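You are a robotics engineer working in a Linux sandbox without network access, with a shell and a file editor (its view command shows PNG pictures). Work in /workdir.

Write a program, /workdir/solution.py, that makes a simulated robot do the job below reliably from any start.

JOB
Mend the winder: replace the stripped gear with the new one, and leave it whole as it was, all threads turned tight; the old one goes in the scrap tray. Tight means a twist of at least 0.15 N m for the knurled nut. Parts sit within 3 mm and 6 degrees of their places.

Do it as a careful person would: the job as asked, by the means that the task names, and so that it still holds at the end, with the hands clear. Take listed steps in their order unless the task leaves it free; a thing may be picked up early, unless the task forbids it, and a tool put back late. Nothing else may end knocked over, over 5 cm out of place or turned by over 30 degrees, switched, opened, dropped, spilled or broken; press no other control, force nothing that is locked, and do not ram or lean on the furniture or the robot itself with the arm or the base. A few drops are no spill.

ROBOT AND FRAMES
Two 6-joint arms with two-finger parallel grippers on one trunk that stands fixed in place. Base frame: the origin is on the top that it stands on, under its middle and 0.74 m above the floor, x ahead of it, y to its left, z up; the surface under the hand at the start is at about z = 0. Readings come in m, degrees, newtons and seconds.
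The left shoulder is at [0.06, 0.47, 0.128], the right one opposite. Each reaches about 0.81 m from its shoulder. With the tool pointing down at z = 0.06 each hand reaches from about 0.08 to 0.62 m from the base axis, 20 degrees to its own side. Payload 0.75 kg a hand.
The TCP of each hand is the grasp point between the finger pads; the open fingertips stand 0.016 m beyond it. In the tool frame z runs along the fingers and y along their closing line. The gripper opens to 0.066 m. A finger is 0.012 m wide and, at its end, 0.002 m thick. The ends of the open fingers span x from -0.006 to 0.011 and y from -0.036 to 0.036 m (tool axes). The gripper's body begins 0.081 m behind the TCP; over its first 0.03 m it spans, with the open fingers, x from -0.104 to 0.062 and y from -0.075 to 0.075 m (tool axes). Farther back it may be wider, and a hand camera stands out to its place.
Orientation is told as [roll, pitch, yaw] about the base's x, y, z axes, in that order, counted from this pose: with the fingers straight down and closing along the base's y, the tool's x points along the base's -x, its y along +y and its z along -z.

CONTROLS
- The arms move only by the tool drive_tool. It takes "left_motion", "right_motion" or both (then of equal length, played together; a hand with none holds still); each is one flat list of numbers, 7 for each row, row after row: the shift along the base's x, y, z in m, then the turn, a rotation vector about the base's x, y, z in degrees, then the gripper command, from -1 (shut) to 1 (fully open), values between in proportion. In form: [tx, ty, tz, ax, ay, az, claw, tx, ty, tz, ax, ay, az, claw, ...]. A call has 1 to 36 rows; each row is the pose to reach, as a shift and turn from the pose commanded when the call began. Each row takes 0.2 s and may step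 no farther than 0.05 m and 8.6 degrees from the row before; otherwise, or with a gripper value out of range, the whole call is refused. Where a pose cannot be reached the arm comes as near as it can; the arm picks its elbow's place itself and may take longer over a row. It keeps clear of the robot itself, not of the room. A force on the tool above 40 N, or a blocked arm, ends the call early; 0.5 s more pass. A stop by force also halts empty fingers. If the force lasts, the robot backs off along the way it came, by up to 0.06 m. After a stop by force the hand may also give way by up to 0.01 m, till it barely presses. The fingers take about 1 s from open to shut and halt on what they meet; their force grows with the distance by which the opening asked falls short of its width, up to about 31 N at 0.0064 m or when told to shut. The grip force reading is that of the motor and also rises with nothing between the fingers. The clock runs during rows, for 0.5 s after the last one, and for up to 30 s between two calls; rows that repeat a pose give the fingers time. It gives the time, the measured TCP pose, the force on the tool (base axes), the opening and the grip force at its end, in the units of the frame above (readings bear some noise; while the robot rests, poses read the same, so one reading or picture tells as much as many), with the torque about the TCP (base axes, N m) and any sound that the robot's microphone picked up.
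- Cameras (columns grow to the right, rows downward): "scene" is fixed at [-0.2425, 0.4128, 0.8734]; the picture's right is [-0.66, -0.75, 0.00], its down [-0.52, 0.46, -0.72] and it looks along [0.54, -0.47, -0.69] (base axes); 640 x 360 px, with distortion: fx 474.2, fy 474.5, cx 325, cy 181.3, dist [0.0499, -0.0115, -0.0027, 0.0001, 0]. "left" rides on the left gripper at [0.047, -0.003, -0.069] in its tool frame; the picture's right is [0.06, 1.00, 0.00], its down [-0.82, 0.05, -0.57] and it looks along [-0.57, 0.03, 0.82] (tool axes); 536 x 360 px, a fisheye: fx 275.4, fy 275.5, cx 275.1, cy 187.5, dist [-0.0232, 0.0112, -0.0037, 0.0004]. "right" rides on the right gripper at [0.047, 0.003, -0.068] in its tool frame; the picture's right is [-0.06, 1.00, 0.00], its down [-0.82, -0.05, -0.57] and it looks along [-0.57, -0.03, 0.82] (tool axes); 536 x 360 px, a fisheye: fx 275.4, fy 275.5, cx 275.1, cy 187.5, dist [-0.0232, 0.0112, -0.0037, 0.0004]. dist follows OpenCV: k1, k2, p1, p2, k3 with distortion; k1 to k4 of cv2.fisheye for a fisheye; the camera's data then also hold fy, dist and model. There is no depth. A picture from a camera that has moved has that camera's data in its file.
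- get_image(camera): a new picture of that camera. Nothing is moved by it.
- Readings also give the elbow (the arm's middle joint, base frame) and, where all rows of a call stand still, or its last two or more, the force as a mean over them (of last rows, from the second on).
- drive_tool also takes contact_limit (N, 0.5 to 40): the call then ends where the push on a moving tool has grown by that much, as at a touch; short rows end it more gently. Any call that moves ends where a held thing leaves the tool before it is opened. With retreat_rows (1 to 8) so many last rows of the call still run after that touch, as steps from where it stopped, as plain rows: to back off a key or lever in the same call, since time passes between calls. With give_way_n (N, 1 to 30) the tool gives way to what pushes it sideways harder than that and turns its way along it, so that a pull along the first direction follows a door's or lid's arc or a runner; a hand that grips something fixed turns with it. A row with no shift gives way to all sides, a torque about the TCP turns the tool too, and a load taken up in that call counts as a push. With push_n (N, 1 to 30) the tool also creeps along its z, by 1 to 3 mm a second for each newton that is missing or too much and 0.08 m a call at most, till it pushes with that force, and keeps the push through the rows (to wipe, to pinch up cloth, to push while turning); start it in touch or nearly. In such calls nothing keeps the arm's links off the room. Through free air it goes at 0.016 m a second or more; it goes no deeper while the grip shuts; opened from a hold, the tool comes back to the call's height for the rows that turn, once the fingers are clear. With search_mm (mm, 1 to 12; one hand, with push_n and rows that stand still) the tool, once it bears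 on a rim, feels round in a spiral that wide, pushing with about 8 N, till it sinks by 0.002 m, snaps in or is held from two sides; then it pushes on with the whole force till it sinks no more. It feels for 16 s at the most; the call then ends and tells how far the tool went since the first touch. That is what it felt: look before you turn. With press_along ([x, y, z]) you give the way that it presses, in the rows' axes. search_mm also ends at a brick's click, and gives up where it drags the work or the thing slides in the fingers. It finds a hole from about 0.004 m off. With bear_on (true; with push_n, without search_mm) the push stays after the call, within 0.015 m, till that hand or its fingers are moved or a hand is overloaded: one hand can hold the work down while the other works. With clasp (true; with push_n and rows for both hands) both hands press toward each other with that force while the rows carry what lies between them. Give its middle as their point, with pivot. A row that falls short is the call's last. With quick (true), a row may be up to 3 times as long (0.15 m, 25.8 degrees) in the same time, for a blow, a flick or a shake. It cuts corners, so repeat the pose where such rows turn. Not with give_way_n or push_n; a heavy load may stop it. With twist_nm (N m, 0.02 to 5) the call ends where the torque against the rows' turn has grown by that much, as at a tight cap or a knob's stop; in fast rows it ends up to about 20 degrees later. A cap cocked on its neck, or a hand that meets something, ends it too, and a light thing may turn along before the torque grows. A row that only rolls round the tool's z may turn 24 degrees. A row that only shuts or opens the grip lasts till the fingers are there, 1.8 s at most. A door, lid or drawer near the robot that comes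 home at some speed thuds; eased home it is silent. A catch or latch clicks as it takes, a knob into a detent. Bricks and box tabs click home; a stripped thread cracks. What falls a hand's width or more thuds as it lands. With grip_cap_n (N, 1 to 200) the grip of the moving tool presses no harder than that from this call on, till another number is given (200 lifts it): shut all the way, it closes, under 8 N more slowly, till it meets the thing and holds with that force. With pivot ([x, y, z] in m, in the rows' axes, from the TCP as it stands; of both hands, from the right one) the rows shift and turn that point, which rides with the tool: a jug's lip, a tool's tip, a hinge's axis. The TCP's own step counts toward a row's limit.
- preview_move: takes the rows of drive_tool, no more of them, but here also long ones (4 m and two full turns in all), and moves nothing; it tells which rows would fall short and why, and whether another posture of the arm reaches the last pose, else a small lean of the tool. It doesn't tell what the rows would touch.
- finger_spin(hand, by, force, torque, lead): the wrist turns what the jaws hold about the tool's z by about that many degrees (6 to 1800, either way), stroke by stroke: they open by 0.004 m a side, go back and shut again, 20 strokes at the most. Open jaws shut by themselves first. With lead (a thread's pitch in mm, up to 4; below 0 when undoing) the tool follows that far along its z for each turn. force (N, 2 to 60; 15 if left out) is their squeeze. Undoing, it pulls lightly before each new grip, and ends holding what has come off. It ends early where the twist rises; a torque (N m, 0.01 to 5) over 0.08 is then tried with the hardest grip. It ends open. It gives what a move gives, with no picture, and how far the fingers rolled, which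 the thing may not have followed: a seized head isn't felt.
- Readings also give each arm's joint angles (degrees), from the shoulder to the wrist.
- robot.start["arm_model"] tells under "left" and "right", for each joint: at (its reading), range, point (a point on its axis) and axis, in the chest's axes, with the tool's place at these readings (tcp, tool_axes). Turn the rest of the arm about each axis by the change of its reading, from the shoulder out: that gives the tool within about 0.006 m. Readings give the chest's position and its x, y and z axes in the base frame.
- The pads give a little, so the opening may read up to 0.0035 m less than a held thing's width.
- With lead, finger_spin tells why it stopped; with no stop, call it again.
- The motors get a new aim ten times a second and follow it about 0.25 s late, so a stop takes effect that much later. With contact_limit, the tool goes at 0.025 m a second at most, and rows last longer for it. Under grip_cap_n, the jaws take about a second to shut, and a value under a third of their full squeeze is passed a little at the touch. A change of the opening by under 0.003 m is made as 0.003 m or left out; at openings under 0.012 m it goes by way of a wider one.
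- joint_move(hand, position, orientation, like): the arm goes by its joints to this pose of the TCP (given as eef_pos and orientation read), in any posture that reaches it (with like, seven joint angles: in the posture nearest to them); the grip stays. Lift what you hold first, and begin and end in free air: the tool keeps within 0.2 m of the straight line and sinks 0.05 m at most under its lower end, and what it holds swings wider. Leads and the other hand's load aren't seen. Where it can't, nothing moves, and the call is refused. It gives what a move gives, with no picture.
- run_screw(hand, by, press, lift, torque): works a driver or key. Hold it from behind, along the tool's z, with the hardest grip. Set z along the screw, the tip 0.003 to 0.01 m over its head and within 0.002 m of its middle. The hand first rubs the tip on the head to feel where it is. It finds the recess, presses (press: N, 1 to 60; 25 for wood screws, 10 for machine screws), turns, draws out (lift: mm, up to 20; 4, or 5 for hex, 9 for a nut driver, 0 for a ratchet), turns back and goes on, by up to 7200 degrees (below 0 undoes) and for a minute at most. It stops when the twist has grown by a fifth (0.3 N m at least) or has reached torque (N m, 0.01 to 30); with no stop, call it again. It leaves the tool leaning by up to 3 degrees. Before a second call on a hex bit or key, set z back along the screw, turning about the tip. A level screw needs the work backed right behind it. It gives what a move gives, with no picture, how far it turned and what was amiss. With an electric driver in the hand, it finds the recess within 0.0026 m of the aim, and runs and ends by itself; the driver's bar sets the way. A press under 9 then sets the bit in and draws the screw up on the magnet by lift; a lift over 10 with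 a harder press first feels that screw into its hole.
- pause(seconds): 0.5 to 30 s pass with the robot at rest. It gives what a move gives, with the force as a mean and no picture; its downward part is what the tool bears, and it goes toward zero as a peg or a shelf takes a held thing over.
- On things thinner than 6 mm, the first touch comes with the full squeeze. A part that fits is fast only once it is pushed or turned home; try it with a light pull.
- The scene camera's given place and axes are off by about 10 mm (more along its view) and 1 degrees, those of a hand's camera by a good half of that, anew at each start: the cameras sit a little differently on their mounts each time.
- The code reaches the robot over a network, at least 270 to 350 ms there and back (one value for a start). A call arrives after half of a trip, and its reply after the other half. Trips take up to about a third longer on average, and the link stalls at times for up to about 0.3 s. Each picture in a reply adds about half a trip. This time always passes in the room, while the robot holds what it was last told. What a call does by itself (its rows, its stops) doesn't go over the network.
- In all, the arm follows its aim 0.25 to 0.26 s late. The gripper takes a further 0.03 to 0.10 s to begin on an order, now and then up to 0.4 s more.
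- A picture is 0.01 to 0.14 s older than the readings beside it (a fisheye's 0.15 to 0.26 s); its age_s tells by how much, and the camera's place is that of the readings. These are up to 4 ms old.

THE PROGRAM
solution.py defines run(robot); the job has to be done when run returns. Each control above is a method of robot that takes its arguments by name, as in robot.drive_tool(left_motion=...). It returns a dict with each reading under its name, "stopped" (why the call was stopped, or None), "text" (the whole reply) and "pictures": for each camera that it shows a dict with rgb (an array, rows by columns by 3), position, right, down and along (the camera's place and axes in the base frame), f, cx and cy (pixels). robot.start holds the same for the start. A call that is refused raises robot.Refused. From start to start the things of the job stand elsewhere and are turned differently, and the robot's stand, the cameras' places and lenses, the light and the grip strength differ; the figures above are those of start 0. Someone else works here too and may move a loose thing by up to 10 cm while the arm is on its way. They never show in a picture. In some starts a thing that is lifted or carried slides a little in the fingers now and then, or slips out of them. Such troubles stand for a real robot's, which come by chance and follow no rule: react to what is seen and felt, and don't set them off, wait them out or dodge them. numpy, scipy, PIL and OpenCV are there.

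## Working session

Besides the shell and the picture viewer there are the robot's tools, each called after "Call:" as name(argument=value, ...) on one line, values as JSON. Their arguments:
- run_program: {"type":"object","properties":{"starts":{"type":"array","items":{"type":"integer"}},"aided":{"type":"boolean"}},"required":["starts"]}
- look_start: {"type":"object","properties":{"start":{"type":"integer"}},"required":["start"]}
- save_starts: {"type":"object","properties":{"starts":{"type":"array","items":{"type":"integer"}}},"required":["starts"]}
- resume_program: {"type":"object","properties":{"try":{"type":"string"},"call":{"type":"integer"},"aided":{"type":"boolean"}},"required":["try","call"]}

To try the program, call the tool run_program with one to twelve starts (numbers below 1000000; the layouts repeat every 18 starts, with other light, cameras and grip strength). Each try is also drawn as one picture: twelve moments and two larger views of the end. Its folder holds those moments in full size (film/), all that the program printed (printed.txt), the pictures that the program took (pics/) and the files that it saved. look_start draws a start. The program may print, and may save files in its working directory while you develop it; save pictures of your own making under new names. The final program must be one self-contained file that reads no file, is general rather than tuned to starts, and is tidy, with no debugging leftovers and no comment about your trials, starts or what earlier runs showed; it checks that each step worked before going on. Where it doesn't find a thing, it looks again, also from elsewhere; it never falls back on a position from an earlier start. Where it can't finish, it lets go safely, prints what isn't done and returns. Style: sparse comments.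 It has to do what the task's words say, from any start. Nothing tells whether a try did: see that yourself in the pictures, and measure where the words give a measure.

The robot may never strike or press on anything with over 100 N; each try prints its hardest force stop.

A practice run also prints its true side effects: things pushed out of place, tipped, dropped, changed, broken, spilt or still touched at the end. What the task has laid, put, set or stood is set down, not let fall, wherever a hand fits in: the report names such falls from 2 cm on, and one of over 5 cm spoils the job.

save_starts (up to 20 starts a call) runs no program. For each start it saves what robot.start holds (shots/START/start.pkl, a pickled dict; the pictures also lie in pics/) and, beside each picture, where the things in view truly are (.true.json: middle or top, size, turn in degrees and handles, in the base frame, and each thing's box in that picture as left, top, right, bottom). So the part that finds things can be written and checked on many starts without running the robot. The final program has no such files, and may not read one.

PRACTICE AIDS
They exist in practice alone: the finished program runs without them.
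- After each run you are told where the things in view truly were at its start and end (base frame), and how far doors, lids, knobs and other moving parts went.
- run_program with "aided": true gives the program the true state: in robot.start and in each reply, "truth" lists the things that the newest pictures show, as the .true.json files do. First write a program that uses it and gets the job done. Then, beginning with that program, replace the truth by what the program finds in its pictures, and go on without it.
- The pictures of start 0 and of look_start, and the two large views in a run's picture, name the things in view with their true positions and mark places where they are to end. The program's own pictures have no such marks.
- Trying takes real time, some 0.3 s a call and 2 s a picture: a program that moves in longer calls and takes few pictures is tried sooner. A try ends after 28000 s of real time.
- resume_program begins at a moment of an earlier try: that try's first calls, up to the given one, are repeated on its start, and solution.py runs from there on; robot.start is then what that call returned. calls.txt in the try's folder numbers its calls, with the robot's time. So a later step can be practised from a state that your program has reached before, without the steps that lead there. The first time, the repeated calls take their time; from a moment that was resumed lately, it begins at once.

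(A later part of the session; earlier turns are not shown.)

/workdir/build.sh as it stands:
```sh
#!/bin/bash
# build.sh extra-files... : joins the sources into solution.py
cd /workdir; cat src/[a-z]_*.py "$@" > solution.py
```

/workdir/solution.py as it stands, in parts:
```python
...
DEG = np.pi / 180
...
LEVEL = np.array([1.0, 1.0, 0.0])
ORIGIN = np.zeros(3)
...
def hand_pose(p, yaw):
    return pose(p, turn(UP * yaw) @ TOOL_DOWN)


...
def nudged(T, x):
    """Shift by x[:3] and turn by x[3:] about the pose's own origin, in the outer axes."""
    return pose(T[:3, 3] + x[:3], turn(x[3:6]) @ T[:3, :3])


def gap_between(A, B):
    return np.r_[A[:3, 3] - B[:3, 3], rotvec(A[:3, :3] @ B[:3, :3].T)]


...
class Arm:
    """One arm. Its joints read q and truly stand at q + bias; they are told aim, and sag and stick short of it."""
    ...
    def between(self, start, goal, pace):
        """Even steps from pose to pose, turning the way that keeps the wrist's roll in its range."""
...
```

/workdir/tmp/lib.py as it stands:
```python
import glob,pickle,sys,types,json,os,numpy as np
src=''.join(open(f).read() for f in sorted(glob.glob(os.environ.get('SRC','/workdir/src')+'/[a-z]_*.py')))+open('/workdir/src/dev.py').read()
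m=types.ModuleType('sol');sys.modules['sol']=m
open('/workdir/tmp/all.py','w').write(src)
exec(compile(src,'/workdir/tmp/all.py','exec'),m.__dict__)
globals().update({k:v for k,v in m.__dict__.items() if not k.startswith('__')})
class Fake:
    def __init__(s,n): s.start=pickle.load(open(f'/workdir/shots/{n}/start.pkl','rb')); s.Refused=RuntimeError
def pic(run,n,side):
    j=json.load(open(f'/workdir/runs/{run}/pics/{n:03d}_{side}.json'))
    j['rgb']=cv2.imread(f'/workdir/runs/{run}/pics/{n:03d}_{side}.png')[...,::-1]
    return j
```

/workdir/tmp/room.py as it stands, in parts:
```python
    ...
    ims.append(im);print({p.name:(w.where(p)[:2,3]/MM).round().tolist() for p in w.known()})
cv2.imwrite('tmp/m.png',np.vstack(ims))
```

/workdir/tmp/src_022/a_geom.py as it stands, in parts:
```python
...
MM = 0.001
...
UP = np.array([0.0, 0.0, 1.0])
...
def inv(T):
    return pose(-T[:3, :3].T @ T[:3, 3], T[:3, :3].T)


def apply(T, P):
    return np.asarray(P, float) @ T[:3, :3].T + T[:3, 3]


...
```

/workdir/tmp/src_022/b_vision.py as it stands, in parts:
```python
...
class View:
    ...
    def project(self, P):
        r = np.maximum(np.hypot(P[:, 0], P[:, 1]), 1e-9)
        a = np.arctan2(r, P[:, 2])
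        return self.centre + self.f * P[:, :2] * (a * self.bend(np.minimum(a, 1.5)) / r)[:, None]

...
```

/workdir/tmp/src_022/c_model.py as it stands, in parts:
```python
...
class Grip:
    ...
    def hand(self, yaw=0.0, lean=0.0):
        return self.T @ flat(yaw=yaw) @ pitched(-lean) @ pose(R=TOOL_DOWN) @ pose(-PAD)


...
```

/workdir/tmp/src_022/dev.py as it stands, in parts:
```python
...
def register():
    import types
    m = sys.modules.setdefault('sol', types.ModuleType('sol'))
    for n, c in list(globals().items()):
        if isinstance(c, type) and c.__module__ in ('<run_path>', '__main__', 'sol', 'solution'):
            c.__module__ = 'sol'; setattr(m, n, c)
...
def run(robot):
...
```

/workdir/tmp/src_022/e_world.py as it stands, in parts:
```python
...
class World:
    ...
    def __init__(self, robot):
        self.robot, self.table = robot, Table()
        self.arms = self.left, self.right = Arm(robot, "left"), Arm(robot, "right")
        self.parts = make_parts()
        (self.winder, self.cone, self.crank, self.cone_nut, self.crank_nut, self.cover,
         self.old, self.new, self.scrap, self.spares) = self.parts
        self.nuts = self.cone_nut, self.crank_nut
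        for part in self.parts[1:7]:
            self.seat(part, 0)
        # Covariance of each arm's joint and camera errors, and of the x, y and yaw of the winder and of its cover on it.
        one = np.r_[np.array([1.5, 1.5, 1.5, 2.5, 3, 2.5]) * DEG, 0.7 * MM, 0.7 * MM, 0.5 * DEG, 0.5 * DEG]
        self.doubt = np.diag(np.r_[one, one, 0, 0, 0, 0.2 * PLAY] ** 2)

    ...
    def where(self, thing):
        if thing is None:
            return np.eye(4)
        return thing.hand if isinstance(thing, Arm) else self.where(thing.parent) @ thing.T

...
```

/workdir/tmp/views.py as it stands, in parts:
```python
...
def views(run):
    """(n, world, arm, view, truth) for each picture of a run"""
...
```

```bash
cd /workdir; ls runs/022_start85/pics | sed -n 1,200p | tr '\n' ' ' | cut -c1-100; cat tmp/crop.py | head -20; python - <<'E'
import cv2,numpy as np,glob
def get(run,n):
    f=glob.glob(f'/workdir/runs/{run}/pics/{n:03d}_*.png');return cv2.imread(f[0]) if f else None
import pickle,re,os
ims=[]
fs=sorted(glob.glob('/workdir/runs/022_start85/pics/*.png'));print(len(fs),[os.path.basename(f) for f in fs[30:40]])
E
cat tmp/views.py
```

```text
000_left.json 000_left.png 000_right.json 000_right.png 000_scene.json 000_scene.png 004_right.json 
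import sys,cv2,numpy as np
# crop.py out cols scale file x0 y0 x1 y1 ...
out=sys.argv[1];cols=int(sys.argv[2]);sc=float(sys.argv[3]);a=sys.argv[4:]
import os
if os.path.exists(out): os.remove(out)
ims=[]
for i in range(0,len(a),5):
    im=cv2.imread(a[i]);x0,y0,x1,y1=map(int,a[i+1:i+5])
    im=cv2.resize(im[y0:y1,x0:x1],None,fx=sc,fy=sc,interpolation=cv2.INTER_CUBIC)
    for x in range((x0+19)//20*20,x1,20): cv2.putText(im,str(x),(int((x-x0+.5)*sc)-8,18),0,0.35,(0,255,255),1);cv2.line(im,(int((x-x0+.5)*sc),0),(int((x-x0+.5)*sc),6),(0,255,255))
    for y in range((y0+19)//20*20,y1,20): cv2.putText(im,str(y),(8,int((y-y0+.5)*sc)+4),0,0.35,(0,255,255),1);cv2.line(im,(0,int((y-y0+.5)*sc)),(6,int((y-y0+.5)*sc)),(0,255,255))
    ims.append(im)
h=max(i.shape[0] for i in ims);w=max(i.shape[1] for i in ims)
ims=[cv2.copyMakeBorder(i,0,h-i.shape[0],0,w-i.shape[1],0) for i in ims]
while len(ims)%cols: ims.append(np.zeros_like(ims[0]))
cv2.imwrite(out,np.vstack([np.hstack(ims[i:i+cols]) for i in range(0,len(ims),cols)]))
144 ['089_right.png', '091_right.png', '094_right.png', '100_right.png', '104_right.png', '106_right.png', '107_right.png', '111_right.png', '114_right.png', '119_right.png']
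from lib import *
def views(run):
    """(n, world, arm, view, truth) for each picture of a run"""
    log=load(f'/workdir/runs/{run}/log.pkl',None)
    shots=[(n,k['camera'],r.get('truth')) for n,name,k,r in log if name=='get_image']
    files=sorted((int(os.path.basename(f).split('_')[0]),f) for f in glob.glob(f'/workdir/runs/{run}/pics/*.png'))
    files=[x for x in files if x[0]>0][-len(shots):]
    out={}
    for (n,side,truth),(i,f) in zip(shots,files):
        assert side in f
        out[n]=(run,n,i,side,truth)
    return out
def get(run,n,i,side,truth):
    w=load(f'/workdir/runs/{run}/c{n:04d}.pkl',None); a=getattr(w,side)
    v=View(pic(run,i,side),a.white); hide_fingers(v,a.mount,a.gap)
    return w,a,v,truth
def topview(v,cam,T,z,x0,x1,y0,y1,s=6):
    X,Y=np.meshgrid(np.arange(x0,x1,1/s),np.arange(y1,y0,-1/s))
    P=np.c_[X.ravel(),Y.ravel(),np.full(X.size,z)]*MM
    uv=v.project(apply(inv(cam)@T,P)).reshape(*X.shape,2)
    im=sample(v.rgb,uv).clip(0,255).astype(np.uint8)[...,::-1].copy()
    for x in range(int(np.ceil(x0/10))*10,int(x1),10): cv2.putText(im,str(x),(int((x-x0)*s)-8,16),0,.35,(255,255,0));cv2.line(im,(int((x-x0)*s),0),(int((x-x0)*s),6),(255,255,0))
    for y in range(int(np.ceil(y0/10))*10,int(y1),10): cv2.putText(im,str(y),(8,int((y1-y)*s)+4),0,.35,(255,255,0));cv2.line(im,(0,int((y1-y)*s)),(6,int((y1-y)*s)),(255,255,0))
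    return im
SHOW=np.array([(128,128,128),(190,230,245),(255,255,255),(200,190,190),(70,70,70),(140,110,60),(130,160,0),(255,80,0),(0,220,240),(0,120,255),(110,160,200),(0,0,220)],np.uint8)
def classes(v):
    mis=np.array([v.misfit(c,v.raw) for c in range(12)]);im=SHOW[mis.argmin(0)];im[mis.min(0)>14]=(120,0,120);im[v.free==0]=0
    return im
def true_at(w,truth,name):
    """a thing's true centre, carried into the program's frame by way of the winder"""
    tw=next(t for t in truth if t['name']=='yarn winder');t=next(t for t in truth if t['name']==name)
    return apply(w.winder.T@inv(flat(*tw['centre'][:2],0,tw['yaw']*DEG)),t['centre'])
def upgrade(w):
    if len(w.doubt)==23:
        d=np.diag(np.r_[np.zeros(23),PLAY*(1 if w.new.seated else .2)]**2);d[:23,:23]=w.doubt;w.doubt=d
    return w
_get=get
def get(*a):
    w,*r=_get(*a);return (upgrade(w),*r)
```

```bash
cd /workdir; export PYTHONPATH=$PYTHONPATH:tmp; cat > tmp/nutpics.py <<'E'
from views import *
def crop(run,n,name,sc=3,half=45):
    w,a,v,truth=get(*views(run)[n]);p=getattr(w,name)
    uv=v.project(apply(inv(a.hand@a.mount)@w.where(p),[UP*7*MM]))[0].astype(int)
    im=cv2.copyMakeBorder(v.rgb.clip(0,255).astype(np.uint8)[...,::-1],half*2,half*2,half*2,half*2,0)
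    x,y=uv+half*2;im=cv2.resize(im[y-half:y+half,x-half:x+half],(300,300),interpolation=cv2.INTER_CUBIC);cv2.putText(im,f'{run[4:]} {n}',(4,14),0,.45,(0,0,255));return im
if __name__=='__main__':
    r='022_start85'
    ims=[crop(r,n,'crank_nut',half=60) for n in(108,110,118,214,216,218,238,244)]
    V=views(r);ns=[n for n in V if 45<n<80];ims+=[crop(r,n,'cone_nut',half=60) for n in ns[:2]+ns[-2:]]
    cv2.imwrite('tmp/m.png',np.vstack([np.hstack(ims[i:i+4]) for i in range(0,12,4)]))
E
python tmp/nutpics.py
```

```text
(no output)
```

View /workdir/tmp/m.png

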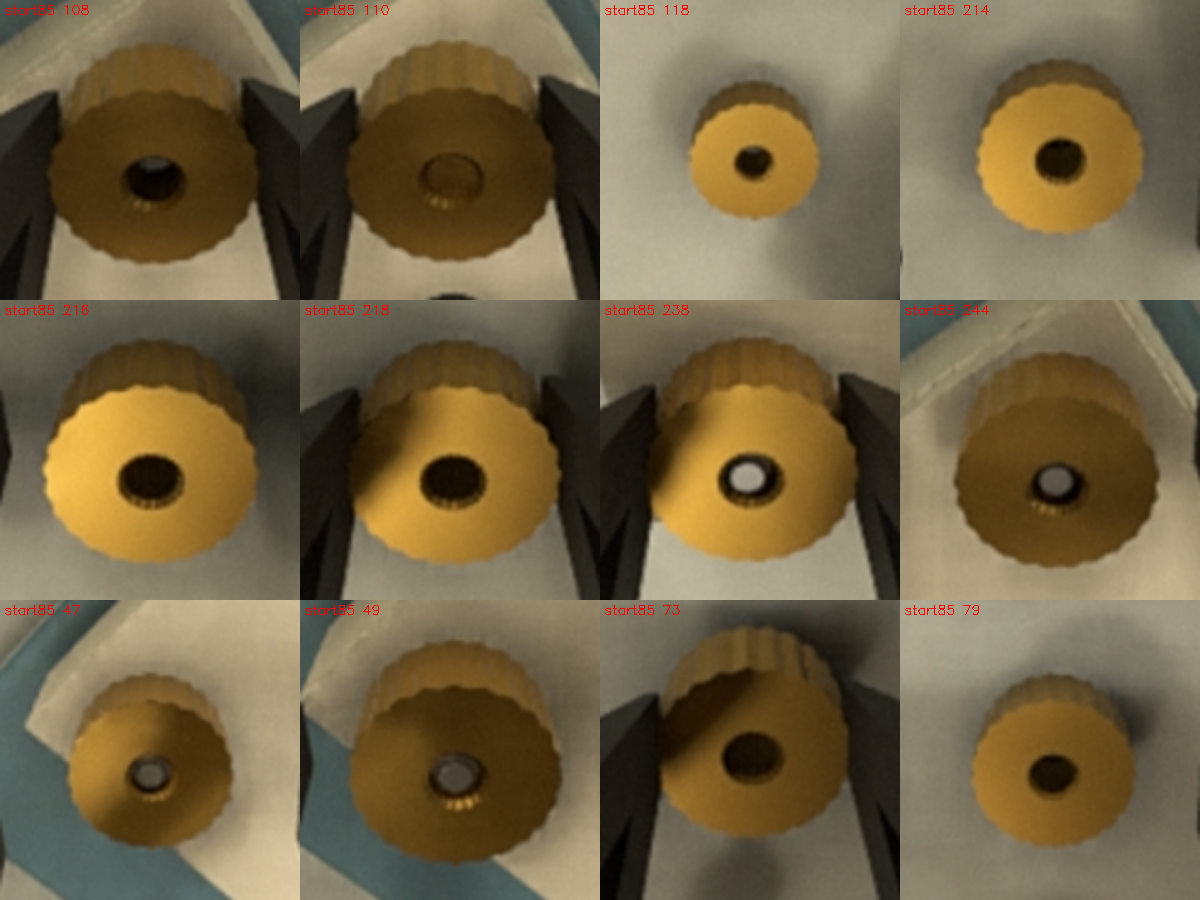

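```bash
cd /workdir; cat > tmp/probe.py <<'E'

import pickle
def run(robot):
    out = []
    for side in ('right', 'left'):
        arm = Arm(robot, side); s = -1 if side == 'left' else 1
        for ang, z, lean in ((60, .02, 0), (60, .05, 0), (60, .08, 0), (60, .12, 0), (60, .22, 0), (20, .02, 0), (85, .02, 0), (60, .02, 10), (60, .02, -10))[:9 if s > 0 else 1]:
                for rel in range(-150, 151, 30):
                    a = s * ang * DEG; u = np.array([np.cos(a), np.sin(a), 0]); yaw = a + rel * DEG; o = arm.shoulder * LEVEL
                    def P(r, z): return nudged(hand_pose(o + u * r + UP * z, yaw), np.r_[ORIGIN, np.cross(UP, u) * lean * DEG])
                    way = arm.between(arm.command, P(0.25, 0.2), 0.2)
                    way = [way[k] for k in np.linspace(0, len(way) - 1, 5).astype(int)[1:]]
                    way += [P(r, z) for r in np.arange(0.24, 0.085, -0.005)]
                    rows = [float(v) for T in way for d in [gap_between(T, arm.command)] for v in (*d[:3], *d[3:] / DEG, 0.25)]
                    try: r = robot.preview_move(**{side + '_motion': rows}); t = r['text']
                    except robot.Refused as e: t = 'REFUSED ' + str(e)
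                    out.append((side, ang, z, lean, rel, t))
    pickle.dump(out, open('probe.pkl', 'wb')); print(len(out), out[5][-1][:500])
E
./build.sh tmp/probe.py; python -m py_compile solution.py; echo ok; grep -lE "nut: true .* tilt (1[0-9][0-9]|[4-9][0-9]) " runs/*/dev.txt
```

```text
ok
runs/014_start26/dev.txt
runs/017_start40/dev.txt
runs/017_start53/dev.txt
runs/022_start85/dev.txt
```

Call:
run_program(starts=[74], aided=true)

```text
start 74: the program ran to its end; ended at 34 s after 110 calls; force stops 0; side effects: none; picture: runs/023_start74/film.png
truly, at the start (base frame, m): yarn winder middle [0.25, -0.076, 0.058], turned -61.0 degrees; crank gear middle [0.223, -0.028, 0.048], turned -61.0 degrees; new gear middle [0.269, 0.159, 0.017], turned -89.0 degrees; gear cover middle [0.243, -0.063, 0.055], turned -61.0 degrees; knurled nut middle [0.228, 0.031, 0.056], turned -61.0 degrees; knurled nut middle [0.259, -0.16, 0.056], turned -61.0 degrees; winder crank middle [0.213, -0.009, 0.089], turned -61.0 degrees; winding cone middle [0.27, -0.112, 0.103], turned -61.0 degrees; scrap tray inside top [0.277, -0.337, 0.004], turned -102.0 degrees; scrap tray middle [0.277, -0.337, 0.018], turned -102.0 degrees; yellow plug lead middle [0.354, -0.567, 0.002]; yellow plug middle [0.494, -0.553, 0.006], turned -130.0 degrees; yellow plug middle [0.494, -0.581, 0.006], turned 109.0 degrees; white plug lead middle [0.354, -0.615, 0.002]; yellow plug middle [0.222, -0.553, 0.006], turned -130.0 degrees; white plug middle [0.494, -0.601, 0.006], turned 129.0 degrees
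truly, at the end (base frame, m): yarn winder middle [0.25, -0.076, 0.058], turned -61.0 degrees; crank gear middle [0.223, -0.028, 0.048], turned -61.0 degrees; new gear middle [0.269, 0.159, 0.017], turned -89.0 degrees; gear cover middle [0.243, -0.063, 0.055], turned -61.0 degrees; knurled nut middle [0.228, 0.031, 0.056], turned -61.0 degrees; knurled nut middle [0.259, -0.16, 0.056], turned -61.0 degrees; winder crank middle [0.213, -0.009, 0.089], turned -61.0 degrees; winding cone middle [0.27, -0.112, 0.103], turned -61.0 degrees; scrap tray inside top [0.277, -0.337, 0.004], turned -102.0 degrees; scrap tray middle [0.277, -0.337, 0.018], turned -102.0 degrees; yellow plug lead middle [0.354, -0.567, 0.002]; yellow plug middle [0.494, -0.553, 0.006], turned -130.0 degrees; yellow plug middle [0.494, -0.581, 0.006], turned 109.0 degrees; white plug lead middle [0.354, -0.615, 0.002]; yellow plug middle [0.222, -0.553, 0.006], turned -130.0 degrees; white plug middle [0.494, -0.601, 0.006], turned 129.0 degrees
110 right hand would fall short: row 27, 28, 29, 30, 31, 32, 33, 34, 35 (row 27: the arm would meet the robot's body; short by 0.008 m and 0.0 degrees; no clear posture reaches the last pose from here)
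```

```bash
cd /workdir; ls; wc -l src/*; cat mk.sh build.sh; ls runs | tail -20
```

```text
__pycache__
build.sh
mk.sh
pics
runs
shots
solution.py
src
start0
tmp
   249 src/a_geom.py
   362 src/b_vision.py
    91 src/c_model.py
   265 src/d_arm.py
   166 src/dev.py
   299 src/e_world.py
   144 src/f_plan.py
   466 src/g_job.py
    13 src/h_run.py
  2055 total
#!/bin/bash
# mk.sh 'python line' : dev build
cd /workdir; echo "$1" > tmp/cfg.py; ./build.sh src/dev.py tmp/cfg.py; python -m py_compile solution.py && echo built
#!/bin/bash
# build.sh extra-files... : joins the sources into solution.py
cd /workdir; cat src/[a-z]_*.py "$@" > solution.py
020_start78
020_start80
020_start81
020_start83
020_start93
020_start97
021_start74
022_start100
022_start104
022_start115
022_start133
022_start151
022_start169
022_start84
022_start85
022_start86
022_start87
022_start88
022_start89
023_start74
```

```bash
cd /workdir; cat src/g_job.py
```

```text
# ---------------------------------------------------------------- the work

LOOKOUTS = [(0.18, 0.12, 0), (0.36, 0.28, 0), (0.20, 0.36, 0), (0.26, 0.20, -130), (0.30, 0.12, -60), (0.40, 0.42, 0)]
FEELERS = np.array([(0, 0), (0, 0), (1, 0), (0, 1), (-1, 0), (0, -1), (1, 1), (-1, -1), (-1, 1), (1, -1)]) * MM
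STROKES = 7
TWISTS = 0.24, 0.22, 0.21, 0.20, 0.19


class Job(Planner):
    def use(self, arm):
        for other in self.busy - {arm}:
            self.withdraw(other)
        self.busy.add(arm)

    def withdraw(self, arm):
        self.travel(arm, arm.rest, OPEN)
        self.busy.discard(arm)

    def travel(self, arm, goal, opening=None):
        """Over to a pose, no higher than it takes to clear what lies on the way."""
        part, points = self.held(arm), hand_cloud(max(arm.gap, opening or 0))
        if part:
            points, opening = np.vstack([points, apply(part.T, part.cloud)]), None
        pace = 0.025 if part else 0.035
        way = arm.between(arm.hand, goal, pace)
        levels = self.levels(way, points, self.table.heights(self.clouds(arm), MARGIN if part else MARGIN + 5 * MM))
        climb, descend = levels[[0, -1]] > np.array([way[0][2, 3], goal[2, 3]]) + 2 * MM
        way = [arm.within_reach(raised(T, z - T[2, 3])) for T, z in zip(way, levels)]
        if descend:
            way.append(arm.within_reach(goal))
        if climb and (opening or 0) > arm.gap + 3 * MM:
            arm.move(way[0])
            climb = False
        arm.move(*way[0 if climb else 1:], pace=1.2 * pace, opening=opening)

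    def lower(self, arm, goal, enough, push=8.0, steps=5, step=3 * MM):
        """Down to the goal and on, till the hand is at the height that is enough (True), bears on something or snaps it home."""
        arm.snapped = False
        for k in range(steps):
            target = raised(goal, -step * k)
            arm.glide(target, pace=5 * MM, free=False)
            if arm.hand[2, 3] < enough:
                return True
            if arm.snapped or arm.borne > push and arm.hand[2, 3] > target[2, 3] + 1.5 * MM:
                break
        return False

    def over(self, part, H):
        """The hand's pose, drawn back square to its jaws till the fingertips are well above the part."""
        back = unit(UP - H[:3, 1] * H[2, 1])
        height = self.cloud(part)[:, 2].max() + 18 * MM - apply(H, hand_cloud(0)[:4])[:, 2].min()
        return shifted(H, back * height / back[2])

    # ------------------------------------------------------------ finding

    def lookout(self, arm, x, y, yaw):
        side = np.sign(arm.shoulder[1])
        return hand_pose((x, side * y, 0.3), side * yaw * DEG)

    def survey(self, arm, things, views):
        """Look over one side of the table: the camera's place, the winder, that side's things and its bare room."""
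        self.use(arm)
        things = [self.winder, *things]
        for n, spot in enumerate(LOOKOUTS):
            if n >= views and not things:
                return
            self.travel(arm, self.lookout(arm, *spot), OPEN)
            with suppress(Setback):
                view = self.picture(arm)
                if self.winder not in things:
                    self.look(arm, view)
                for part in list(things):
                    if (part is self.winder or self.winder not in things) and self.search(arm, view, part, 0.3):
                        things.remove(part)
                if self.winder not in things:
                    self.table.note(view, arm.hand @ arm.mount, self.scene())
        if self.winder in things:
            raise Trouble(f"the {arm.side} hand's camera did not find the winder")

    def seek_from(self, arm, H, part, span):
        self.use(arm)
        self.travel(arm, raised(H, self.levels([H], hand_cloud(OPEN), self.table.heights(self.clouds(arm), MARGIN))[0] - H[2, 3]), OPEN)
        view = self.picture(arm)
        if self.winder not in self.look(arm, view) and part is not self.winder:
            self.search(arm, view, self.winder, 0.12)
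        return self.search(arm, view, part, span)

    def view_of(self, arms, part, height, yaw):
        """An arm and its hand's pose for a look down on the place where a part is or was."""
        p = self.cloud(part).mean(0) * LEVEL
        p = unit(p) * max(norm(p), 0.15) + UP * height
        poses = {arm: hand_pose(p, arm.bearing(p) + yaw * DEG) @ flat(0.015) for arm in arms}
        arm = max(arms, key=lambda a: min(a.spare_reach(poses[a]), 0.02) + 0.03 * (a in self.busy))
        return arm, arm.within_reach(poses[arm], 0.02)

    def find(self, part):
        """Seek a lost part from over its last place first, then from all the lookouts; a fallen one again from close by."""
        arms = [arm for arm in self.arms if self.held(arm)] or sorted(self.arms, key=lambda arm: arm not in self.busy)
        views = [(*self.view_of(arms, part, 0.22, yaw), 0.2) for yaw in (0, 110, -110) if part.T is not None]
        for arm, H, span in views + [(arm, self.lookout(arm, *spot), 0.45) for arm in arms for spot in LOOKOUTS]:
            if self.seek_from(arm, H, part, span):
                height = self.cloud(part)[:, 2].max() + 0.05 + 0.4 * np.ptp(part.cloud[:, 0])
                if not part.fallen or any(self.seek_from(*self.view_of(arms, part, height, yaw), part, 0.03) for yaw in (50, -70)):
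                    return
                self.lose(part)
        raise Trouble(f"the {part.name} is nowhere to be seen")

    # ------------------------------------------------------------ picking up

    def descend(self, arm, part, G):
        """Down round a part; gives by how much the fingertips stayed short, on something beside a fallen one."""
        above = arm.within_reach(nudged(G, 0.75 * gap_between(self.over(part, G), G)))
        try:
            arm.move(above, G, pace=0.01, **({"contact_limit": 20} if part.fallen else {}))
        except Setback:
            if not (part.fallen and is_near(arm.hand, G, 10 * MM, 6 * DEG)):
                raise
            return arm.hand[2, 3] - G[2, 3] + 2 * MM
        return 0

    def approach(self, part, goal=None):
        """Bring an open hand round a part, wherever it is now."""
        for _ in range(5):
            arm, grip, hand, direct = self.choose_grip(part, goal)
            self.use(arm)

            def target():
                return arm.leaning(self.where(part) @ hand)

            planned = target()
            self.failed_grips.append(planned)
            self.travel(arm, self.over(part, planned), grip.opening)
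            self.check(arm, part)
            if is_near(target(), planned, 15 * MM, 15 * DEG):
                planned = target()
                short = self.descend(arm, part, planned)
                self.check(arm, part)
                if is_near(target(), planned, 7 * MM, 10 * DEG):
                    arm.align(raised(target(), short), PAD, close=1.5 * MM, free=not part.fallen)
                    return arm, grip, direct
                arm.move(arm.within_reach(self.over(part, arm.hand)), pace=0.02)
        raise Setback(f"the hand did not get round the {part.name}")

    def grasp(self, part, goal=None):
        arm, grip, direct = self.approach(part, goal)
        if part.parent is self.winder and part in self.nuts:
            self.undo(arm, part)
        else:
            arm.jaws(0)
        if abs(arm.gap - grip.width) > 2 * MM + 0.05 * grip.width:
            self.lose(part)
            raise Setback(f"the fingers missed the {part.name}")
        self.failed_grips.clear()
        return arm, grip, direct

    def take(self, part, goal):
        """Pick a part up; gives the arm and whether it holds the part fit for its goal."""
        arm, grip, direct = self.grasp(part, goal)
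        mounted = part.parent is self.winder
        if mounted and part is self.old:
            self.new.home = flat(*part.home[:3, 3], yaw_of(part.T))
        self.jolt()
        T = inv(arm.hand) @ self.where(part)
        part.place(arm, shifted(T, [0, -(T @ grip.T)[1, 3], 0]), HELD)
        part.seated, part.fallen = False, grip is part.handle
        self.see(arm, part)
        self.lift(arm, part, mounted)
        return arm, direct

    def lift(self, arm, part, mounted):
        """Raise a gripped part, clear of its shafts if it is on the winder; give it up if it holds fast."""
        start, top = arm.hand, part.mouths[0] if mounted else -np.inf
        for _ in range(4):
            arm.rise(max(top + 8 * MM - self.where(part)[2, 3], 15 * MM), pace=0.008)
            if arm.borne < -7:
                break
            self.check(arm, part, mounted)
            if self.where(part)[2, 3] > top + 3 * MM:
                return
        arm.glide(start, free=False)
        self.lose(part)
        raise Setback(f"the {part.name} holds fast")

    def shift(self, part, goal, put):
        arm, direct = self.take(part, goal)
        (put if direct else self.park)(arm, part)

    # ------------------------------------------------------------ setting down

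    def let_go(self, arm, part):
        arm.jaws(arm.gap + 18 * MM)
        arm.move(arm.within_reach(self.over(part, arm.hand)), pace=0.02)

    def set_down(self, arm, part, spot):
        self.travel(arm, raised(spot @ inv(part.T), MARGIN))
        self.see(arm, part)
        G = spot @ inv(part.T)
        self.lower(arm, raised(G, -1 * MM), G[2, 3] - 15 * MM, 7, 7)
        arm.relax()
        part.place(None, shifted(spot, (self.where(part) - spot)[:3, 3] * LEVEL), LAID)
        self.let_go(arm, part)
        if part.fallen:
            self.lose(part)
        else:
            self.see(arm, part)

    def park(self, arm, part):
        keep = self.cover.parent is self.winder and not self.new.seated
        room = self.choose_spot(self.right, self.cover, self.cover.grip.hand())[1] if keep else None
        if room is not None:
            self.cover_room = [apply(room, self.cover.cloud)]
        spot = self.choose_spot(arm, part, inv(part.T), self.cover_room * keep)[1]
        if spot is None:
            raise Trouble(f"there is no room to lay the {part.name}")
        self.set_down(arm, part, spot)

    def tray_floor(self):
        return flat(*apply(self.scrap.T, UP * 4 * MM))

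    def discard(self, arm, part):
        def spot():
            yaw = self.choose_seat(arm, part, self.tray_floor(), inv(part.T))[1]
            if yaw is None:
                raise Setback("the scrap tray is out of this hand's reach")
            return self.tray_floor() @ flat(yaw=yaw)

        self.travel(arm, raised(spot() @ inv(part.T), 55 * MM))
        self.check(arm, self.scrap)
        self.set_down(arm, part, spot())

    # ------------------------------------------------------------ fitting

    def thread_on(self, arm, part):
        """Thread a held part onto its shafts. Gives the hand's pose for each height of the part over the table."""
        def goal(height):
            return arm.leaning(self.winder.T @ part.home @ flat(*aside, height - part.home[2, 3], yaw) @ inv(part.T), 4 * MM)

        aside = FEELERS[0]
        spread, depth = (2, 5.5 * MM) if part is self.cover else (1.2, 3 * MM)
        for hover in (80 if part.cog else 14, 14, 14, 14):
            yaw = self.choose_seat(arm, part, self.winder.T @ part.home, inv(part.T))[1]
            if yaw is None:
                raise Setback("the winder is out of this hand's reach")
            self.travel(arm, goal(part.mouths[0] + hover * MM))
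            self.check(arm, part, mounted=True)
            if is_near(goal(part.mouths[0] + 14 * MM), arm.hand, 20 * MM, 15 * DEG):
                break
        for mouth in part.mouths:
            for attempt, aside in enumerate(aside + spread * FEELERS):
                if part.cog and mouth == part.mouths[-1] and attempt > 1:
                    yaw += 4 * DEG
                free = mouth in (part.mouths[:-1] if part.cog else part.mouths[:1])
                arm.glide(goal(mouth + 3.5 * MM), part.T[:3, 3], free=free and not attempt)
                for _ in range(3):
                    self.check(arm, part, mounted=True)
                    if arm.align(goal(mouth + 3.5 * MM), part.T[:3, 3], 1 * MM, free) < 2.5 * MM:
                        break
                if self.lower(arm, goal(mouth - depth - 2 * MM), goal(mouth - depth + min(attempt, 5) / 4 * MM)[2, 3]):
                    break
                self.jolt()
            else:
                self.winder.lost = self.blinded(arm)
                raise Setback(f"the {part.name} does not go on")
        return goal

    def put_on(self, arm, part):
        goal, pressed = self.thread_on(arm, part), part in (self.cone, self.crank)
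        seat = part.home[2, 3] + 6 * MM * (part in self.nuts)
        self.lower(arm, goal(seat - 1 * MM), goal(seat - 6 * MM)[2, 3], *((26, 12, 4 * MM) if pressed else (6, 6)))
        self.jolt()
        arm.relax()
        if not arm.snapped:
            self.check(arm, part, mounted=True)
            if self.where(part)[2, 3] > seat + 4 * MM:
                raise Setback(f"the {part.name} does not go home")
        part.place(self.winder, flat(*part.home[:2, 3], seat, yaw_of(inv(self.winder.T) @ self.where(part))), MOUNTED)
        if part in self.nuts:
            return self.tighten(arm, part)
        self.let_go(arm, part)
        if pressed and not arm.snapped:
            self.press_home(arm, part)
        self.check(arm, part)
        off = gap_between(part.T, part.home)
        if off[2] > 3 * MM or tilt_of(part.T) > 4 * DEG or part.period and abs(off[5]) > 5 * DEG:
            raise Setback(f"the {part.name} does not sit right")
        self.seat(part, yaw_of(part.T))

    def press_home(self, arm, part):
        """Press on a part's hub with the fingertips, for when the grip slid before the part snapped in."""
        self.check(arm, part)
        top = apply(self.where(part), UP * part.cloud[np.hypot(*part.cloud[:, :2].T) < 15 * MM, 2].max())
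        G, back = arm.leaning(hand_pose(top + UP * 16 * MM, hand_yaw(arm.hand))), arm.hand
        arm.jaws(0.55 * part.grip.width)
        arm.glide(raised(G, 5 * MM))
        self.lower(arm, G, G[2, 3] - 7 * MM, 30, 14)
        arm.relax()
        arm.move(back, pace=0.02, opening=part.grip.opening)

    # ------------------------------------------------------------ nuts

    def gauge(self, arm, nut):
        """How high a nut on its stud stands over the cover."""
        nut.place(self.winder, raised(nut.home, nut.T[2, 3] - nut.home[2, 3]), slack(0.3, 1.5, 0, 0))
        self.jolt(1 * MM, 0.5 * DEG)
        self.check(arm, nut)
        return nut.T[2, 3] - nut.home[2, 3]

    def set_round(self, arm, nut):
        """Set the open hand round a nut on its stud, clear of the cover; gives the nut's height."""
        height = self.gauge(arm, nut)
        T = self.winder.T @ raised(nut.home, 2 * MM + 0.7 * np.clip(height, 0, 6 * MM))
        G = arm.leaning(T @ nut.grip.hand(hand_yaw(arm.hand) - yaw_of(T)))
        for close in (2.5, 3, 3.5, 4, 4):
            arm.align(G, PAD, close=1.5 * MM)
            if is_near(arm.hand, G, close * MM, 4 * DEG):
                return height
        raise Setback(f"the hand does not settle round the {nut.name}")

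    def undo(self, arm, nut):
        """Unscrew a nut stroke by stroke; the fingers end shut on it."""
        for _ in range(2 * STROKES + 2):
            free = self.set_round(arm, nut) > 4 * MM and nut.strokes_out >= STROKES
            back = [] if free else [(-SWING, nut.grip.opening, 0), *[(SWING, nut.grip.opening, 0)] * 2]
            arm.roll((arm.aim[5], 0, 0), (-SWING, 0, 0), (-SWING, 0, 0), *back)
            nut.strokes_out += 1
            if free:
                return
        raise Trouble(f"the {nut.name} does not come off")

    def tighten(self, arm, nut):
        """Run a nut down by strokes of the wrist, and turn it tight by feel."""
        nut.strokes_out, dip = min(nut.strokes_out, STROKES), 2 * MM
        while True:
            arm.roll((arm.aim[5], nut.grip.opening, 0), *[(-SWING, nut.grip.opening, 0)] * 2)
            self.set_round(arm, nut)
            if nut.strokes_out <= 1:
                break
            turned = arm.roll((arm.aim[5], 0, 0), (arm.aim[5], 0, dip), (SWING, 0, dip), (SWING, 0, 0), twist_nm=0.15)
            nut.strokes_out = nut.strokes_out - 1 if turned else 1
        tight, nut.spins = arm.spin(TWISTS[min(nut.spins, len(TWISTS) - 1)]), nut.spins + 1
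        arm.rise(0.03, free=True)
        arm.jaws(max(arm.gap, nut.grip.opening))
        height = self.gauge(arm, nut)
        if tight and height < 3 * MM:
            self.seat(nut, 0)
        elif tight or height > 5 * MM:
            nut.strokes_out = 0
            raise Setback(f"the {nut.name} does not run down")

    # ------------------------------------------------------------ steps: each makes one attempt, or gives True when it is done

    def look_round(self):
        self.withdraw(self.left)
        self.survey(self.right, [self.scrap], 4)
        self.survey(self.left, [self.spares, self.new], 1)
        for part in (self.scrap, self.new):
            if part.lost:
                self.find(part)
        self.first_stand, self.work_stand = self.winder.T, self.choose_stand()
        return True

    def slide(self, stand):
        """Draw the winder to a stand by the handle of its screwed-down cover."""
        if norm((stand - self.winder.T)[:3, 3]) < 20 * MM:
            return True
        arm = self.grasp(self.cover)[0]
        start, way, lag = arm.hand, (stand - self.winder.T)[:3, 3], ORIGIN
        for _ in range(3):
            arm.move(shifted(start, way + lag), pace=5 * MM, free=False)
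            short = way - (arm.hand - start)[:3, 3] * LEVEL
            if norm(short) < 4 * MM:
                break
            lag = lag + short * min(1, 15 * MM / norm(short))
        arm.relax()
        self.winder.T = shifted(self.winder.T, (arm.hand - start)[:3, 3] * LEVEL)
        self.jolt(5 * MM, 4 * DEG)
        self.let_go(arm, self.cover)
        self.check(arm, self.cover)

    def take_off(self, part):
        over_winder = (np.abs(apply(inv(self.winder.T), self.cloud(part))[:, :2]) < self.winder.cloud[:, :2].max(0)).all(1)
        return not over_winder.any() or self.shift(part, None, self.park)

    def scrap_old(self):
        in_tray = (np.abs(apply(inv(self.scrap.T), self.cloud(self.old).mean(0))[:2]) < [0.055, 0.045]).all()
        if in_tray and (not self.old.fallen or tilt_of(self.old.T) > TOPPLED):
            self.old.fallen = False
            return True
        return self.shift(self.old, self.tray_floor(), self.discard)

    def refit(self, part):
        if part.seated:
            return True
        if part in self.nuts and part.parent is self.winder and part.strokes_out:
            return self.tighten(self.approach(part)[0], part)
        return self.shift(part, self.winder.T @ part.home, self.put_on)

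    def clear_hands(self):
        for arm in list(self.busy):
            self.withdraw(arm)
        return True

    def steps(self):
        def each(words, step, *parts):
            return [(f"{words} the {part.name}", partial(step, part)) for part in parts]

        return [("look over the table", self.look_round),
                *each("take off", self.take_off, self.cone, self.crank),
                ("bring the winder within easy reach", lambda: self.slide(self.work_stand)),
                *each("take off", self.take_off, self.cone_nut, self.crank_nut, self.cover),
                ("lay the old gear in the scrap tray", self.scrap_old),
                *each("fit", self.refit, self.new, self.cover, self.crank_nut, self.cone_nut),
                ("leave the winder where it stood", lambda: self.slide(self.first_stand)),
                *each("fit", self.refit, self.crank, self.cone),
                ("clear the hands", self.clear_hands)]

    def free_hands(self):
        """After a setback: back off, and lay aside what is still held."""
        self.jolt(5 * MM, 2 * DEG)
        for arm in list(self.busy):
            part = self.held(arm)
            arm.relax()
            if part and arm.gap < 5 * MM:
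                self.lose(part)
            if not self.held(arm):
                arm.jaws(arm.gap + 18 * MM * (arm.opening == 0))
            arm.rise(25 * MM, pace=0.01)
            if self.held(arm):
                if self.winder.lost and not self.blinded(arm):
                    self.find(self.winder)
                self.see(arm, part)
                self.park(arm, part)
        for part in self.parts:
            part.lost |= part.fallen

    def carry_out(self, step):
        upset = False
        for _ in range(12):
            try:
                if upset:
                    self.free_hands()
                upset = False
                for part in self.parts:
                    if part.lost and part.T is not None:
                        self.find(part)
                if step():
                    return
            except Setback as why:
                print(f"Setback: {why}.")
                upset = True
        raise Trouble("the step kept going wrong")

    def give_up(self):
        with suppress(Trouble):
            self.free_hands()
        for arm in list(self.busy):
            with suppress(Trouble):
                part = self.held(arm)
                if part:
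                    self.lower(arm, arm.hand, 0, steps=40, step=5 * MM)
                    arm.relax()
                    self.lose(part)
                    self.let_go(arm, part)
                self.withdraw(arm)
```

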